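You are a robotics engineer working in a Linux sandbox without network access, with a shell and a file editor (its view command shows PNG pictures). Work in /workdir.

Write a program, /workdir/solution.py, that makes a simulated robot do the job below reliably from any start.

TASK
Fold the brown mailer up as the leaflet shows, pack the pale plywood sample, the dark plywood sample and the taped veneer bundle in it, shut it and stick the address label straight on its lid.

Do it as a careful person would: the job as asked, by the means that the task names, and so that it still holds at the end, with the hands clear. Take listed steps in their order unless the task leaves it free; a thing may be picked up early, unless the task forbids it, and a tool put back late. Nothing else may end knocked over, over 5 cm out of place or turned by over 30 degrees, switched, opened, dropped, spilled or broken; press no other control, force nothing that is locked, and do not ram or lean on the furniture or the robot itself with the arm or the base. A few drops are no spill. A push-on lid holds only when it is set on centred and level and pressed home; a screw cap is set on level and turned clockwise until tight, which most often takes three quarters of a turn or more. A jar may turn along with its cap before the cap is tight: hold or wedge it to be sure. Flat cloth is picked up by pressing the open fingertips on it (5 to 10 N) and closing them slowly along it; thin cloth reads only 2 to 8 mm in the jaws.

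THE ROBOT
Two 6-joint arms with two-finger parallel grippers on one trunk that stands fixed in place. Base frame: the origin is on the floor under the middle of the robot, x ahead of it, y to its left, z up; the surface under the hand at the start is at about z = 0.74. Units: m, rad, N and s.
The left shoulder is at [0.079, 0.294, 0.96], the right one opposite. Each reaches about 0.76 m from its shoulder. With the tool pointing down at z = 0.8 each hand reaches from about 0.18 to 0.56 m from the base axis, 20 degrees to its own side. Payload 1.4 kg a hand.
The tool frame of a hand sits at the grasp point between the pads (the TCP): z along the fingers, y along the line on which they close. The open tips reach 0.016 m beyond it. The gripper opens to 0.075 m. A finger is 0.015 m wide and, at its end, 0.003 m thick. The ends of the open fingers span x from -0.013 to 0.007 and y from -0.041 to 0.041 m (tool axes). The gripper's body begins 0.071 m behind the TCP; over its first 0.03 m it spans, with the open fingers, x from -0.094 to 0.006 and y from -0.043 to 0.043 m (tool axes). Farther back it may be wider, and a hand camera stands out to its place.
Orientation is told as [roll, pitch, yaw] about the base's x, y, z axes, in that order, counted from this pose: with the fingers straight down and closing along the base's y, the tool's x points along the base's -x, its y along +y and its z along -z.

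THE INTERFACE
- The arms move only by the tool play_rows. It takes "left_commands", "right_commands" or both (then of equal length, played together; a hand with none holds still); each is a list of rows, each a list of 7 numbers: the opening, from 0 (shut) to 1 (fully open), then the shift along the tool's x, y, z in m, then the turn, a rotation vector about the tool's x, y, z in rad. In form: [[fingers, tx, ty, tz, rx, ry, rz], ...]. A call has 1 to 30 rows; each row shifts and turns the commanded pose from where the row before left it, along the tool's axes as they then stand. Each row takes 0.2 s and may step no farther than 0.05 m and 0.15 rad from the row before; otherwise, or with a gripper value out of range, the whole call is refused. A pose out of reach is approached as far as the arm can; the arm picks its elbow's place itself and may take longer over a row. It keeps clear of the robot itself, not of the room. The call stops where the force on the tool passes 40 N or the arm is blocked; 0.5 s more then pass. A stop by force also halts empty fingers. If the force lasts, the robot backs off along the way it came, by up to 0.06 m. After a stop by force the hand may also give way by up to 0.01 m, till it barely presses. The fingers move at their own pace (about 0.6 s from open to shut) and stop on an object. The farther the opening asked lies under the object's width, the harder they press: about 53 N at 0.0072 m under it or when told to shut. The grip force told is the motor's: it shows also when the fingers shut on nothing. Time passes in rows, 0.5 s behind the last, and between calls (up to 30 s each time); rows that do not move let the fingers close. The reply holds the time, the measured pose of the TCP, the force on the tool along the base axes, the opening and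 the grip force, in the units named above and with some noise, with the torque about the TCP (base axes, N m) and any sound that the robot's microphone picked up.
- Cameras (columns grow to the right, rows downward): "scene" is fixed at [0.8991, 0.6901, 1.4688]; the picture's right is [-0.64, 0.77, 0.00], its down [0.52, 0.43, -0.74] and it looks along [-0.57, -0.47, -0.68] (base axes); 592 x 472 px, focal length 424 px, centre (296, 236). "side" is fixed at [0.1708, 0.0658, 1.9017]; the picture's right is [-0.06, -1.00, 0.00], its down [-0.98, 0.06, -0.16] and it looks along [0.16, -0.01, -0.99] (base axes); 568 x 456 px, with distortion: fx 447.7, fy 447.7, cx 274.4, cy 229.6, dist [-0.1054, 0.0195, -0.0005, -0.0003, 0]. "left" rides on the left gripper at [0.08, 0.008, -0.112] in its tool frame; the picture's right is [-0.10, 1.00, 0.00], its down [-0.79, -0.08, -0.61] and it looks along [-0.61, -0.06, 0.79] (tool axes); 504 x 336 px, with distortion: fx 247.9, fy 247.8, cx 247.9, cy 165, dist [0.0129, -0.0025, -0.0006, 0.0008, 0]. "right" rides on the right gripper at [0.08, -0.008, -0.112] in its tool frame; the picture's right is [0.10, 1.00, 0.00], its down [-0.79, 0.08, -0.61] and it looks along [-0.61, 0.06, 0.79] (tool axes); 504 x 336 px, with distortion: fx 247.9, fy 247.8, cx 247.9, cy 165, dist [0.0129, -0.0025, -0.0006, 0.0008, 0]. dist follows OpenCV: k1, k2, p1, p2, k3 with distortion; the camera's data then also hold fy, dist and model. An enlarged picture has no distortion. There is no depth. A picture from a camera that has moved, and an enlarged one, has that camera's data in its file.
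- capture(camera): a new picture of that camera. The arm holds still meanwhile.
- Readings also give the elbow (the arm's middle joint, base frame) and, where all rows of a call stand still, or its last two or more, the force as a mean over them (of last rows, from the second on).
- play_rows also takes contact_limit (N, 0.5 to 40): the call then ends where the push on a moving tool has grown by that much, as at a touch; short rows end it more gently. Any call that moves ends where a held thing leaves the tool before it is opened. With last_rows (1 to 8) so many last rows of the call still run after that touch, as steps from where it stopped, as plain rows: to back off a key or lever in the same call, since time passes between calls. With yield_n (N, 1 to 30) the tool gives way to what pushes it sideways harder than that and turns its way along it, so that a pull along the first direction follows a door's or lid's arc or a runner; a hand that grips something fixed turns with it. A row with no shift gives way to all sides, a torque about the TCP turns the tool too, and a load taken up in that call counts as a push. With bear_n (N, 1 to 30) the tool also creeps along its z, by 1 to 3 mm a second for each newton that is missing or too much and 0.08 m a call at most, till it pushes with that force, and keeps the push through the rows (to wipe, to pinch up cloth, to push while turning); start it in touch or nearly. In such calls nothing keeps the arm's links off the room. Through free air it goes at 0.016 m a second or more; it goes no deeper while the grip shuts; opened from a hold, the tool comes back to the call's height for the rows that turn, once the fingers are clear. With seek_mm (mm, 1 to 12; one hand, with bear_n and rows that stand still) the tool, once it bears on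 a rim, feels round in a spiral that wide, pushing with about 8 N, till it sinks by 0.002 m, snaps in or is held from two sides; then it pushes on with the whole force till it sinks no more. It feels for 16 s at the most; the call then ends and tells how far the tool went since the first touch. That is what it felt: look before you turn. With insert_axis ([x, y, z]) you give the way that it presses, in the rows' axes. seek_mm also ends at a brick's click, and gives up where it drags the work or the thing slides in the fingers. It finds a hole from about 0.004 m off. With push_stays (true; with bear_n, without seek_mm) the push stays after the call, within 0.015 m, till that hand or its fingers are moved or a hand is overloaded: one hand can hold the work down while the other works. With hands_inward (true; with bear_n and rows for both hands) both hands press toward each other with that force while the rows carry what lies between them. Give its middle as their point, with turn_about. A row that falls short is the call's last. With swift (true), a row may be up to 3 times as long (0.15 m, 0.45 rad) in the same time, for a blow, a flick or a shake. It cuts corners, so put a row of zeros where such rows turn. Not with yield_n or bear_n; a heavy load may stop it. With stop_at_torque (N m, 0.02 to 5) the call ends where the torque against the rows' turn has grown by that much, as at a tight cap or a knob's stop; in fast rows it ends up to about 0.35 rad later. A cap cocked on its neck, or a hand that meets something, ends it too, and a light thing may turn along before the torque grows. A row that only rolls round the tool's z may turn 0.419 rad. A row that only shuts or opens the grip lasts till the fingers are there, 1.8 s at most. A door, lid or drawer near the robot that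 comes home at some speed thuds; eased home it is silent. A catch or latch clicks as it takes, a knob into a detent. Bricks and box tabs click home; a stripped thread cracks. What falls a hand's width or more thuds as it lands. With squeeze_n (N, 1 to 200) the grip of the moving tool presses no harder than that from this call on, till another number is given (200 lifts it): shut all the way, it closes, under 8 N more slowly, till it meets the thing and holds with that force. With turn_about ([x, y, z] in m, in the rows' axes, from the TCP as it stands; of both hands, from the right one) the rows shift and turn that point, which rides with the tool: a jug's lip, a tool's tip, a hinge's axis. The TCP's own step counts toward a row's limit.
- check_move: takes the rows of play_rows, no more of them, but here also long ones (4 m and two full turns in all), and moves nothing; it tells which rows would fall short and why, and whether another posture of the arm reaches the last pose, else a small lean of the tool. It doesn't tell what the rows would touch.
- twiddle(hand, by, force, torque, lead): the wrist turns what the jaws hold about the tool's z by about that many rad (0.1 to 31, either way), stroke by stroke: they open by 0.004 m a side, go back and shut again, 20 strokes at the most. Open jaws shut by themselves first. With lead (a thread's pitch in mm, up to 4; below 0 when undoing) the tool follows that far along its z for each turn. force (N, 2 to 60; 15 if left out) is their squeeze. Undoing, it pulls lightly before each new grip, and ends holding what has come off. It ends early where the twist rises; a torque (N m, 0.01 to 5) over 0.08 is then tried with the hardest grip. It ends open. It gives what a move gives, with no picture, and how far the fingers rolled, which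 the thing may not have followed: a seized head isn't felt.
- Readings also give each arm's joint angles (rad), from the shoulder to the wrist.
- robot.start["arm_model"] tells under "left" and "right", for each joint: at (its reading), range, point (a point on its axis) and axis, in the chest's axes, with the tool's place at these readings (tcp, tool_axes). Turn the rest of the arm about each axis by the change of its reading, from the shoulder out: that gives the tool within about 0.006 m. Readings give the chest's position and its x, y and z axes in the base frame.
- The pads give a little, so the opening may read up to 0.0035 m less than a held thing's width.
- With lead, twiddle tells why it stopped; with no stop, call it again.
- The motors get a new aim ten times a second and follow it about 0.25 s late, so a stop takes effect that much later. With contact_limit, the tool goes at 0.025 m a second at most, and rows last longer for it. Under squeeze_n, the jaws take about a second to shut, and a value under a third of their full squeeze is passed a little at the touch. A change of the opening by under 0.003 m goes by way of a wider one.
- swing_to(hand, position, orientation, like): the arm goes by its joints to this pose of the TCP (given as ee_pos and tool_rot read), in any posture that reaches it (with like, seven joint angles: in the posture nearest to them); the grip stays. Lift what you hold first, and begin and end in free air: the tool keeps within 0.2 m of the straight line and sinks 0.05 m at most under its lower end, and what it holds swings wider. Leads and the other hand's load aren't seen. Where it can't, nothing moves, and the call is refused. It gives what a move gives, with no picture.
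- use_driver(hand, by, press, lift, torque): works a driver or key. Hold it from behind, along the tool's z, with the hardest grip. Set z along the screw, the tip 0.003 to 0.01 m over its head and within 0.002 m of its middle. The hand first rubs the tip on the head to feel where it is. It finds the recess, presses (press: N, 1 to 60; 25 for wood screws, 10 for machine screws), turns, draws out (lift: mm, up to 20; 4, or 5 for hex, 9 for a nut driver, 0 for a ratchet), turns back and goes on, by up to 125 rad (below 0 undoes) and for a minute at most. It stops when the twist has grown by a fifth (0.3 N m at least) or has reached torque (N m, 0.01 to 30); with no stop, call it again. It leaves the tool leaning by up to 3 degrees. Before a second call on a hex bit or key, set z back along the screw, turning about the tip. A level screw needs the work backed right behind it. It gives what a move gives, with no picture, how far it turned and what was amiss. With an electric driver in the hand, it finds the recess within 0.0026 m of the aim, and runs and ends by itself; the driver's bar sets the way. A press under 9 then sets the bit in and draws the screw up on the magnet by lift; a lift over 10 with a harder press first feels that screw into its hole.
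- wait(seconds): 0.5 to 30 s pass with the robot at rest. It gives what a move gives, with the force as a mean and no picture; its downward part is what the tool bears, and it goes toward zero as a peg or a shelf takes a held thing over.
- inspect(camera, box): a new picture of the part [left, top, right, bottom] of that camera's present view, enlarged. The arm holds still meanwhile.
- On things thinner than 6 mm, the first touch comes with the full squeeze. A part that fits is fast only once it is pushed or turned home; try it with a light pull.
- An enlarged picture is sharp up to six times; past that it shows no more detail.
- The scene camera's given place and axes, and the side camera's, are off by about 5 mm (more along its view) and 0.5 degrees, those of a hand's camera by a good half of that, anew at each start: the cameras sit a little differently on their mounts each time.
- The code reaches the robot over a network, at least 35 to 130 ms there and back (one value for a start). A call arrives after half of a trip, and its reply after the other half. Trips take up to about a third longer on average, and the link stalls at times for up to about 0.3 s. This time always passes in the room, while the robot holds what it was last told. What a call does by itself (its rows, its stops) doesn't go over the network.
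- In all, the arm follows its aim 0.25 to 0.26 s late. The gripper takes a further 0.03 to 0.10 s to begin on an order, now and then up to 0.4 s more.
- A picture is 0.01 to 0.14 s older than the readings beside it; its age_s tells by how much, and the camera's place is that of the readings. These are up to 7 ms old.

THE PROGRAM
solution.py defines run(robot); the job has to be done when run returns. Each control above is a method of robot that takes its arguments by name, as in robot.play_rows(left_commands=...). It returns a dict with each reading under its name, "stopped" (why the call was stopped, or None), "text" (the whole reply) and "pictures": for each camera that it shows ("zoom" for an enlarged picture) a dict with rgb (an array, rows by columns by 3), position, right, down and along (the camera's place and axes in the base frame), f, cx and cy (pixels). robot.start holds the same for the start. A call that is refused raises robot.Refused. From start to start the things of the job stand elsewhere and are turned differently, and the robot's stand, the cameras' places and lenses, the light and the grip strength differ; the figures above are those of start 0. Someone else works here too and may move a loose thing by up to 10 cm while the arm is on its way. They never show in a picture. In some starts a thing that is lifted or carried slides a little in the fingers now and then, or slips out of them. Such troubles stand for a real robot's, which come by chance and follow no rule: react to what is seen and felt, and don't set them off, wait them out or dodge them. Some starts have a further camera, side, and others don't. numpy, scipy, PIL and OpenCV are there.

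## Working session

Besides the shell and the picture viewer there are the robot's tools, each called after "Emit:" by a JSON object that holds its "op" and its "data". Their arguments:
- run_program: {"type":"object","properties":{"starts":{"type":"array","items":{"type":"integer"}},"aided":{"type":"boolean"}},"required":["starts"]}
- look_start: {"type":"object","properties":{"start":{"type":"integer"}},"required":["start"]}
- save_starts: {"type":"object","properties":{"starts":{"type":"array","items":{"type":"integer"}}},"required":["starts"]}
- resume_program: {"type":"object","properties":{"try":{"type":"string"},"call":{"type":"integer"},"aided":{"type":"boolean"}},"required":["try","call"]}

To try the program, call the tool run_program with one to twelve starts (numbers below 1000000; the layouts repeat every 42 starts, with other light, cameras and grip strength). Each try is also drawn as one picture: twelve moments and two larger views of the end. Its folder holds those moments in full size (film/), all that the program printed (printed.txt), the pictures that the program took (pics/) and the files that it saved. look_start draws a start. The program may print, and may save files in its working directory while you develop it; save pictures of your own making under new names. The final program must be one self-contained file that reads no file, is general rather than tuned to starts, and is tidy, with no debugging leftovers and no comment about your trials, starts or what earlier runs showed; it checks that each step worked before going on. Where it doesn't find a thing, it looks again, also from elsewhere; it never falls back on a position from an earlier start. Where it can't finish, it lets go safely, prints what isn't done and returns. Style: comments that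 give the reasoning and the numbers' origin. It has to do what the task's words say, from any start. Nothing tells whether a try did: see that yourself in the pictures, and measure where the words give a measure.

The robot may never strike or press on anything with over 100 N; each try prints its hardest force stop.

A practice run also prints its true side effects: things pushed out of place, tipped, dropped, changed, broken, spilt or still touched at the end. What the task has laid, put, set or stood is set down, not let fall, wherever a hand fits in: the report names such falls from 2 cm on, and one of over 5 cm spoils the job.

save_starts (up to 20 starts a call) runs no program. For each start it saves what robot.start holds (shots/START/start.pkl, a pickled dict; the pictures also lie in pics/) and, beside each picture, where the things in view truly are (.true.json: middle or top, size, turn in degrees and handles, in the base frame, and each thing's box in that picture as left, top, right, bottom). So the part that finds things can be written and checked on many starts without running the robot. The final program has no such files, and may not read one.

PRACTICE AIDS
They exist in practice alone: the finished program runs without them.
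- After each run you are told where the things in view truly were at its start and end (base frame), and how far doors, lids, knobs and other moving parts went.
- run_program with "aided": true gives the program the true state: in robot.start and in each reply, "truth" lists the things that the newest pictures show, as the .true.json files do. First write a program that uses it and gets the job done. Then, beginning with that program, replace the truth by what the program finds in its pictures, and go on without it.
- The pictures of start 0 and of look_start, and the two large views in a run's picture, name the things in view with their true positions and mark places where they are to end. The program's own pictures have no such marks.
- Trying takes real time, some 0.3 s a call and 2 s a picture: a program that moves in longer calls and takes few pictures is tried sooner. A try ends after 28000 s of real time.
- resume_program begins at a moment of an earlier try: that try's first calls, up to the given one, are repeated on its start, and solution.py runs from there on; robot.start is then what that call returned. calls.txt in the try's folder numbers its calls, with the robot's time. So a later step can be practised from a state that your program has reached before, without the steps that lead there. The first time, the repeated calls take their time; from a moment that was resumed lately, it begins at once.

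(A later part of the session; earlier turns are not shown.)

```bash
cd /workdir; ls; wc -l src/*.py tools/*.py
```

```text
pics
runs
shots
solution.py
src
start0
tools
view
   115 src/dev.py
    28 src/geo.py
    26 src/kin.py
   181 src/lib.py
   126 src/lib_v1.py
   170 src/lib_v3.py
   156 src/ops.py
    30 src/ops_v1.py
   100 src/ops_v2.py
   108 src/ops_v3.py
   133 src/plan.py
   130 src/vis.py
    47 src/x0.py
    41 src/x1.py
    19 src/x2.py
    21 src/x3.py
    22 src/x4.py
    21 src/x5.py
    18 src/x6.py
    15 src/xc.py
    37 tools/cal.py
    44 tools/cal2.py
    33 tools/cal3.py
    42 tools/design.py
    26 tools/dry.py
    49 tools/fing.py
     6 tools/keep.py
    13 tools/lay.py
    15 tools/mk.py
    38 tools/mock.py
    44 tools/o.py
     6 tools/off.py
    16 tools/parts.py
    60 tools/pl.py
    93 tools/plan.py
     6 tools/rec.py
    10 tools/summ.py
    17 tools/t1.py
    29 tools/vz.py
  2091 total
```

```bash
cd /workdir; cat src/lib.py src/geo.py
```

```text
import numpy as np, cv2, time, copy, pickle, os
from scipy.spatial.transform import Rotation as Rot
np.set_printoptions(precision=1,suppress=True,linewidth=200)
A=np.array; rad=np.radians; deg=np.degrees; norm=np.linalg.norm
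START=int((os.path.basename(os.getcwd())+'start0').split('start')[1]); VAR=START//42
LOG=open('log.txt','w'); REC=open('rec.pkl','wb')
def log(*a): print(*a,file=LOG,flush=True)
def unit(v): v=A(v,float); return v/norm(v)
def expm(v): return cv2.Rodrigues(A(v,float))[0]
def logm(R): return Rot.from_matrix(R).as_rotvec()
def rot(ax,d): return expm(unit(ax)*rad(d))
def frame(z,x):
    z=unit(z); x=unit(A(x,float)-z*(z@A(x,float))); return np.stack([x,np.cross(z,x),z],1)
def dirv(tilt,az): return A([np.sin(rad(tilt))*np.cos(rad(az)),np.sin(rad(tilt))*np.sin(rad(az)),-np.cos(rad(tilt))])
def aim(tilt,az,roll=0):
    """tool pointing toward az, tilt from straight down; roll 0 has the camera underneath/behind, +90 on the left of the pointing way"""
    return frame(dirv(tilt,az),dirv(tilt-90,az))@rot(Z,roll)
X,Y,Z=np.eye(3)
TIP=A([2.,0,15]); KJ=A([80,80,80,10,10,10.]); DEAD=rad([.24,.68,.42,.3,.4,.4]); TABLE=740.; GIVE=A([.001,.001,.0008,.006,.006,.006])
LIM=A([[-2.583,3.019],[-1.536,2.059],[.035,3.054],[-1.536,1.536],[.035,3.107],[-2.059,2.059]])
LEFT,RIGHT=-1,1; NAME={LEFT:'left',RIGHT:'right'}
L1,L2,L3,KINK,WRIST=264.,252.3,73.5,.2405,A([44.,0,167.])
class Short(Exception): pass
def fk(h,q):
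    """place and axes of the tool, and a point on each joint's axis and that axis, for joint angles q[...,6]"""
    q1,q2,q3,q4,q5,q6=np.moveaxis(q[...,None],-2,0); sin,cos=np.sin,np.cos
    er=X*cos(h*q1)+Y*sin(h*q1); et=Y*cos(h*q1)-X*sin(h*q1); d=lambda a:er*sin(a)+Z*cos(a); ph=q2+q3+q4
    p0=A([60,-300*h,960.])+0*er; p1=p0+20*er; p2=p1+L1*d(q2); p3=p2+L2*d(q2+q3-KINK); w=p3+L3*d(ph)
    x=d(ph+np.pi/2); y=et*sin(q5)-h*d(ph)*cos(q5); z=h*et*cos(q5)+d(ph)*sin(q5)
    R=np.stack([x*cos(q6)+h*y*sin(q6),y*cos(q6)-h*x*sin(q6),z],-1)
    return w+R@WRIST,R,np.stack([p0,p1,p2,p3,w,w],-2),np.stack([h*Z+0*er,et,et,et,h*x,h*z],-2)
def ik(h,p,R):
    """joint angles for poses p[...,3], R[...,3,3] and the least distance to a joint's end (below 0: out of reach)"""
    w=p-R@WRIST-[60,-300*h,960]; az=np.arctan2(w[...,1],w[...,0]); er=np.stack([np.cos(az),np.sin(az),0*az],-1); et=np.cross(Z,er)
    dot=lambda a,b:(a*b).sum(-1); x,z=R[...,0],R[...,2]
    be=np.arcsin(np.clip(dot(z,et),-1,1)); ph=np.arctan2(dot(z,er),z[...,2])%(2*np.pi)
    n=-er*np.cos(ph)[...,None]+Z*np.sin(ph)[...,None]; ro=np.arctan2(dot(x,np.cross(n,z)),-dot(x,n))
    r=dot(w,er)-20-L3*np.sin(ph); u=w[...,2]-L3*np.cos(ph); c=(r*r+u*u-L1*L1-L2*L2)/(2*L1*L2); e=np.arccos(np.clip(c,-1,1))
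    q2=np.arctan2(r,u)-np.arctan2(L2*np.sin(e),L1+L2*np.cos(e)); q=np.stack([h*az,q2,e+KINK,ph-q2-e-KINK,np.pi/2-h*be,h*ro],-1)
    return q,np.minimum(np.minimum(q-LIM[:,0],LIM[:,1]-q).min(-1),2*(.97-c))
class G:
    """goal of a hand: tool point pt at p with axes R (box frame), opening g in mm, pressing with F"""
    def __init__(s,p,R,g=0,F=(0,0,0),pt=TIP): s.p=A(p,float); s.R=R; s.g=g; s.F=A(F,float); s.pt=A(pt,float)
    def but(s,**k):
        d=dict(p=s.p,R=s.R,g=s.g,F=s.F,pt=s.pt); d.update(k); return G(**d)
    def by(s,*d,**k): return s.but(p=s.p+A(d),**k)
    def side(s,h):
        if h==RIGHT: return s
        m=A([-1,1,1]); t=A([1,-1,1]); return G(s.p*m,m[:,None]*s.R*t,s.g,s.F*m,s.pt*t)
def mount(h): return frame([-.609,h*.0597,.791],[h*.0975,.9952,0]),A([80,-8.*h,-111.6])
def weight(O,W,hand):
    """torque of the arm's own weight about each joint, N m"""
    c=A([O[0],(O[1]+O[2])/2,(O[2]+O[3])/2,O[4],O[4],hand]); m=A([0,1.2,1,.5,0,.9])*.00981
    M=np.cumsum(m[::-1])[::-1]; lever=np.cumsum((c*m[:,None])[::-1],0)[::-1]-O*M[:,None]
    return lever[:,0]*W[:,1]-lever[:,1]*W[:,0]
# spread of the hidden errors: joint zeros, joint give per N m, joint play, link lengths, base tilt, base shift, camera turn, camera shift
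SPREAD=np.r_[rad([2,1.5,1.5,2.5,1.5,4]),0,.001,.001,.005,.005,0,rad([.06]*6),[2]*5,rad([.5,.5]),12,12,4,rad([.25]*3),3,3,3]
USUAL=np.r_[[0]*6,0,.0009,.0005,.005,.005,0,rad([-.13,-.04,-.01,0,-.07,-.04]),[0]*16]
def true_pose(h,q,play,cal):
    p,R,O,W=fk(h,q); p,R,O,W=fk(h,q+cal[:6]+cal[6:12]*weight(O,W,p+R@[-44,0,-90.])+cal[12:18]*play/DEAD)
    d=O[1:5]-O[:4]; p=p+cal[18:22]@(d/norm(d,axis=1)[:,None])+cal[22]*W[1]; Q=expm([cal[23],cal[24],0])
    return O[0]+Q@(p-O[0])+cal[25:28],Q@R
def true_camera(h,q,play,cal):
    p,R=true_pose(h,q,play,cal); Rm,pm=mount(h); return R@expm(cal[28:31])@Rm,p+R@(pm+cal[31:34])
class Arm:
    def __init__(s,h,start): s.h=h; s.cal=USUAL.copy(); s.doubt=np.eye(len(USUAL)); s.read(start); s.g=s.opening; s.rest()
    def pose(s,q): return true_pose(s.h,q,s.play,s.cal)
    def solve(s,p,R,q):
        """joint readings that truly put the tool at p, R; q is a posture near by"""
        for _ in range(2):
            pt,Rt=s.pose(q); pn,Rn,_,_=fk(s.h,q); q,m=ik(s.h,p+pn-pt,R@Rt.T@Rn)
        return q,m
    def read(s,l):
        n=NAME[s.h]; s.qm=np.delete(A(l[n+'_joint angles']),2); s.opening=l[n+'_opening']*1000; s.force=A(l[n+'_force']); s.grip=l[n+'_grasp_force']
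    def rest(s): s.q=s.qm.copy(); s.qc=s.qm.copy(); s.F=np.zeros(3); s.play=np.zeros(6); s.bend=np.zeros(6); s.pt=TIP
    def state(s): return {k:getattr(s,k) for k in('q','qc','F','play','bend','pt','g','cal')}
class Rig:
    def __init__(s,robot):
        s.r=robot; s.last=robot.start; s.arm={h:Arm(h,robot.start) for h in NAME}; s.th={}; s.ang={}
        s.cams=dict(robot.start['pictures'])
        if CMD:
            for h in NAME: s.arm[h].__dict__.update(CMD[h])
            s.th,s.ang=CMD['th'],CMD['ang']; s.set(*CMD['box'])
        s.truth()
    def truth(s):
        for t in s.last.get('truth',[]):
            s.th[t['name']]=t
            if 'now' in t: s.ang[''.join(w[0] for w in t['name'].split()[2:])]=t['now']
    def box(s):
        m=s.th['brown mailer']; s.set(m['centre'][0]*1000,m['centre'][1]*1000,m['yaw']); s.blocks=[]
        for n,t in s.th.items():
            c=A(t['centre'])*1000 if 'centre' in t else 0
            if n=='address label' and c[2]>805: s.blocks.append(Block([*(c-38*rot(Z,t['yaw'])@Y)[:2],778],t['yaw'],[62,80,40]))
            elif 'sample' in n or 'bundle' in n: s.blocks.append(Block(c,t['yaw'],A(t['size'])*500))
    def set(s,x,y,yaw): s.c=A([x,y,TABLE]); s.yaw=yaw; s.M=rot(Z,yaw)
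    def at(s,h,pt=TIP):
        p,R=s.arm[h].pose(s.arm[h].qm-s.arm[h].bend); return s.M.T@(p+R@pt-s.c)
    def axes(s,h): return s.M.T@s.arm[h].pose(s.arm[h].qm-s.arm[h].bend)[1]
    def goal(s,h,pt=TIP):
        a=s.arm[h]; p,R=a.pose(a.q); return G(s.M.T@(p+R@pt-s.c),s.M.T@R,a.g,s.M.T@a.F,pt)
    def need(s,h):
        """the further force that would bring the tool point to its goal"""
        a=s.arm[h]; p,R,O,W=fk(h,a.q); J=np.cross(W,p+R@a.pt-O); C=J.T@(J/KJ[:,None])/1000+1.5*np.eye(3)
        return s.M.T@np.linalg.solve(C,s.M@(s.goal(h,a.pt).p-s.at(h,a.pt)))
    def go(s,T,v=40,tag='',hold=0,w=0.12,rows=1,**k):
        T={h:(g if isinstance(g,list) else [g]) for h,g in T.items()}
        seq={h:[] for h in T}; cur={h:s.arm[h].state() for h in T}
        for i in range(max(map(len,T.values()))):
            n=rows; leg={}
            for h,gs in T.items():
                g=gs[min(i,len(gs)-1)]; c=cur[h]; p,R=s.arm[h].pose(c['q']); p=p+R@g.pt
                dp=s.c+s.M@g.p-p; dr=logm(R.T@s.M@g.R); dF=s.M@g.F-c['F']; leg[h]=(g,p,R,dp,dr,dF,c['F'],c['g'],c['pt'])
                n=max(n,int(np.ceil(max(norm(dp)/v,norm(dr)/w,norm(dF)/5)-1e-3)))
            for h,(g,p,R,dp,dr,dF,F0,g0,pt0) in leg.items():
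                for j in range(1,n+1):
                    u=j/n; c=cur[h]; Q=R@expm(dr*u); P=p+dp*u; q,m=s.arm[h].solve(P-Q@g.pt,Q,c['q'])
                    if m<-.03: raise Short(f'{tag} {h} ik {deg(m):.0f} leg {i} {deg(q).round()}')
                    pn,Rn,O,W=fk(h,q); F=F0+dF*u; play=np.clip(c['play']+2*(q-c['q']),-DEAD,DEAD)
                    tau=np.cross(W,pn+Rn@(pt0+(g.pt-pt0)*u)-O)@F/1000; qc=np.clip(q+play+tau*(1/KJ+GIVE),LIM[:,0]+.01,LIM[:,1]-.01)
                    cur[h]=dict(q=q,bend=tau*GIVE,qc=qc,F=F,play=play,pt=g.pt,g=g0+(g.g-g0)*u); seq[h].append(cur[h])
        for h in seq: seq[h]+=[seq[h][-1]]*hold
        if s.play(seq,tag,**k)=='again': s.go({h:g[-1] for h,g in T.items()},v=v,tag=tag,hold=hold,w=w,**k)
    def grip(s,h,g,hold=1,**k):
        a=s.arm[h]; s.play({h:[dict(a.state(),g=g)]*(1+hold)},'grip',**k)
    def joints(s,Q,g=None,tag=''):
        seq={}
        for h,way in Q.items():
            a=s.arm[h]; q0,play=a.q,a.play; seq[h]=[]
            for q in np.atleast_2d(way):
                play=np.clip(play+2*(q-q0),-DEAD,DEAD); n=int(np.ceil(np.abs(q-q0).max()/.1))
                seq[h]+=[dict(q=v,qc=v+play,F=np.zeros(3),play=play,bend=np.zeros(6),pt=TIP,g=a.g if g is None else g) for v in np.linspace(q0,q,n+1)[1:]]; q0=q
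        n=max(map(len,seq.values()))
        if n: s.play({h:v+v[-1:]*(n-len(v)) for h,v in seq.items() if v},tag)
    def balls(s,h): a=s.arm[h]; return balls(h,a.q+a.cal[:6],a.g)+a.cal[25:28].astype(np.float32)
    def play(s,seq,tag,**k):
        T=seq; h=list(T)[0]
        steps=[]; prev={h:s.arm[h].state() for h in T}
        for i in range(len(seq[h])):
            ends={h:(fk(h,prev[h]['qc']),fk(h,seq[h][i]['qc'])) for h in T}
            n=int(np.ceil(max(max(norm(b[0]-a[0])/48,norm(logm(a[1].T@b[1]))/.145,1e-3) for a,b in ends.values())))
            for j in range(1,n+1): steps.append({h:dict(seq[h][i],qc=prev[h]['qc']+(seq[h][i]['qc']-prev[h]['qc'])*j/n) for h in T})
            prev={h:seq[h][i] for h in T}
        for i in range(0,len(steps),30):
            kw={NAME[h]+'_commands':[] for h in T}
            for st in steps[i:i+30]:
                for h,c in st.items():
                    a=s.arm[h]; p,R,_,_=fk(h,a.qc); p1,R1,_,_=fk(h,c['qc']); a.__dict__.update(c)
                    kw[NAME[h]+'_commands'].append([float(np.clip(c['g']/75,0,1)),*(R.T@(p1-p)/1000),*logm(R.T@R1)])
            s.last=s.r.play_rows(**kw,**k); s.truth()
            for a in s.arm.values(): a.read(s.last)
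            extra=[l for l in s.last['text'].split('\n') if len(l)>100 or not l.startswith(('t:','left_','right_','chest','left joints','right joints','stops so far'))]
            if extra: log('   !!',' | '.join(extra)[:400])
            reset=any('commanded pose is now' in l for l in extra)
            if reset:
                for h in s.arm: s.arm[h].rest()
            pickle.dump((tag,{**{h:a.state() for h,a in s.arm.items()},'th':s.th,'ang':s.ang,'box':(*s.c[:2],s.yaw)},{a:b for a,b in s.last.items() if a!='pictures'}),REC); REC.flush()
            if reset:
                if 'held thing' in s.last['stopped']: return 'again'
                s.show(tag,T); raise Short('stopped')
            if any('reach' in l for l in extra): s.show(tag,T); raise Short('short')
        if tag: s.show(tag,T)
    def follow(s,h,goals,cap=5,tags=None,**k):
        dF=np.zeros(3)
        for i,g in enumerate(goals):
            s.go({h:g.but(F=g.F+dF)},tag=f'{tags}{i}' if tags else '',**k); dF=dF+.7*s.need(h); dF*=min(1,cap/norm(dF))
    def show(s,tag='',T=(LEFT,RIGHT)):
        o=f"{tag} {s.last['t']}"; f=lambda v:' '.join(f'{x:.0f}' for x in v)
        for h in T:
            a=s.arm[h]; t=s.at(h,a.pt)
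            o+=f" {NAME[h][0].upper()}[{f(t)}] d[{f(t-s.goal(h,a.pt).p)}] F[{f(s.M.T@a.force)}]"+(f" o{a.opening:.0f}" if a.opening>.5 else '')
        if 'brown mailer' in s.th:
            m=s.th['brown mailer']; t=f" box[{f(s.M.T@(A(m['centre'])*1000-s.c))}]{m['yaw']-s.yaw:.0f}/{m['tilt']}".replace('-0','0')
            if t!=getattr(s,'bt',''): o+=t
            s.bt=t
        old=getattr(s,'shown',{}); log(o.replace('-0','0'),' '.join(f'{k}={v:.0f}' for k,v in sorted(s.ang.items()) if abs(v-old.get(k,0))>1.9))
        s.shown={k:(v if abs(v-old.get(k,0))>1.9 else old.get(k,0)) for k,v in s.ang.items()}
    def zoom(s,cam,p=(0,0,30),w=400):
        if cam not in s.cams: s.cams.update(s.r.capture(camera=cam)['pictures'])
        c=s.cams[cam]; d=(s.c+s.M@A(p,float))/1000-c['position']; z=d@c['along']; u=A([c['cx'],c['cy']])+c['f']*A([d@c['right'],d@c['down']])/z
        h=w/1000*c['f']/z/2; H,Wd=c['rgb'].shape[:2]
        s.last=s.r.inspect(camera=cam,box=[max(0,int(u[0]-h)),max(0,int(u[1]-h*.8)),min(Wd,int(u[0]+h)),min(H,int(u[1]+h*.8))]); s.truth()
# ---- blank model (mm, box frame; origin on the table under the middle of the base) ----
def _mirror(half): return half+[(-x,y) for x,y in half[::-1]]
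def _arc(cx,cy,r,a,b,n=4): return [(cx+r*np.cos(t),cy+r*np.sin(t)) for t in rad(np.linspace(a,b,n))]
PANELS={
 'base':(None,None,None,_mirror([(103.3,-61.5),(103.3,61.5)])),
 'fw':('base',(0,-61.5),(0,-1),_mirror([(0,-114.6),(7.8,-117.8),(11,-125.6),(101.2,-125.6),(101.2,-61.5)])[:-1]),
 'bw':('base',(0,61.5),(0,1),_mirror([(101.2,61.5),(101.2,124.3)])),
 'l':('bw',(0,124.3),(0,1),_mirror([(93.4,124.3),(93.4,244.2)])),
 'tf':('l',(0,244.2),(0,1),_mirror([(88.2,244.2)]+_arc(65.2,280.2,23,0,90))),
}
for _n,_s in (('r',1),('l',-1)):
    _m=lambda P,t=1:[(_s*x,t*y) for x,y in P]
    _ear=[(100,66),(154.6,66),(158.6,70),(158.6,107.6),(133.4,121.2),(100,123.6)]
    PANELS[_n+'fe']=('fw',(_s*100,0),(_s,0),_m(_ear,-1))
    PANELS[_n+'be']=('bw',(_s*100,0),(_s,0),_m(_ear))
    PANELS[_n+'ow']=('base',(_s*103.3,0),(_s,0),_m([(103.3,-63.2),(166.3,-63.2),(166.3,63.2),(103.3,63.2)]))
    PANELS[_n+'wt']=(_n+'ow',(_s*166.3,0),(_s,0),_m([(166.3,-59),(173.1,-59),(173.1,59),(166.3,59)]))
    PANELS[_n+'iw']=(_n+'wt',(_s*173.1,0),(_s,0),_m([(173.1,-58.8),(235.8,-56.2),(235.8,56.2),(173.1,58.8)]))
    PANELS[_n+'lw']=('l',(_s*92,0),(_s,0),_m([(92,238.8),(147,220),(147,178.8),(132.6,155.6),(120.6,140.8),(110.6,133.6),(100.6,129.6),(92,128.4)]))
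def fold(ang):
    """rotation and shift that take each flat panel's points to where they are at these crease angles"""
    T={}
    for n,(par,at,out,_) in PANELS.items():
        if par is None: T[n]=(np.eye(3),np.zeros(3)); continue
        h=A([at[0],at[1],1.5]); R=rot([out[1],-out[0],0],ang.get(n,0)); Rp,tp=T[par]
        T[n]=(Rp@R,Rp@(h-R@h)+tp)
    return T
def on(ang,n,x,y,z=1.5): R,t=fold(ang)[n]; return R@A([x,y,z])+t
```

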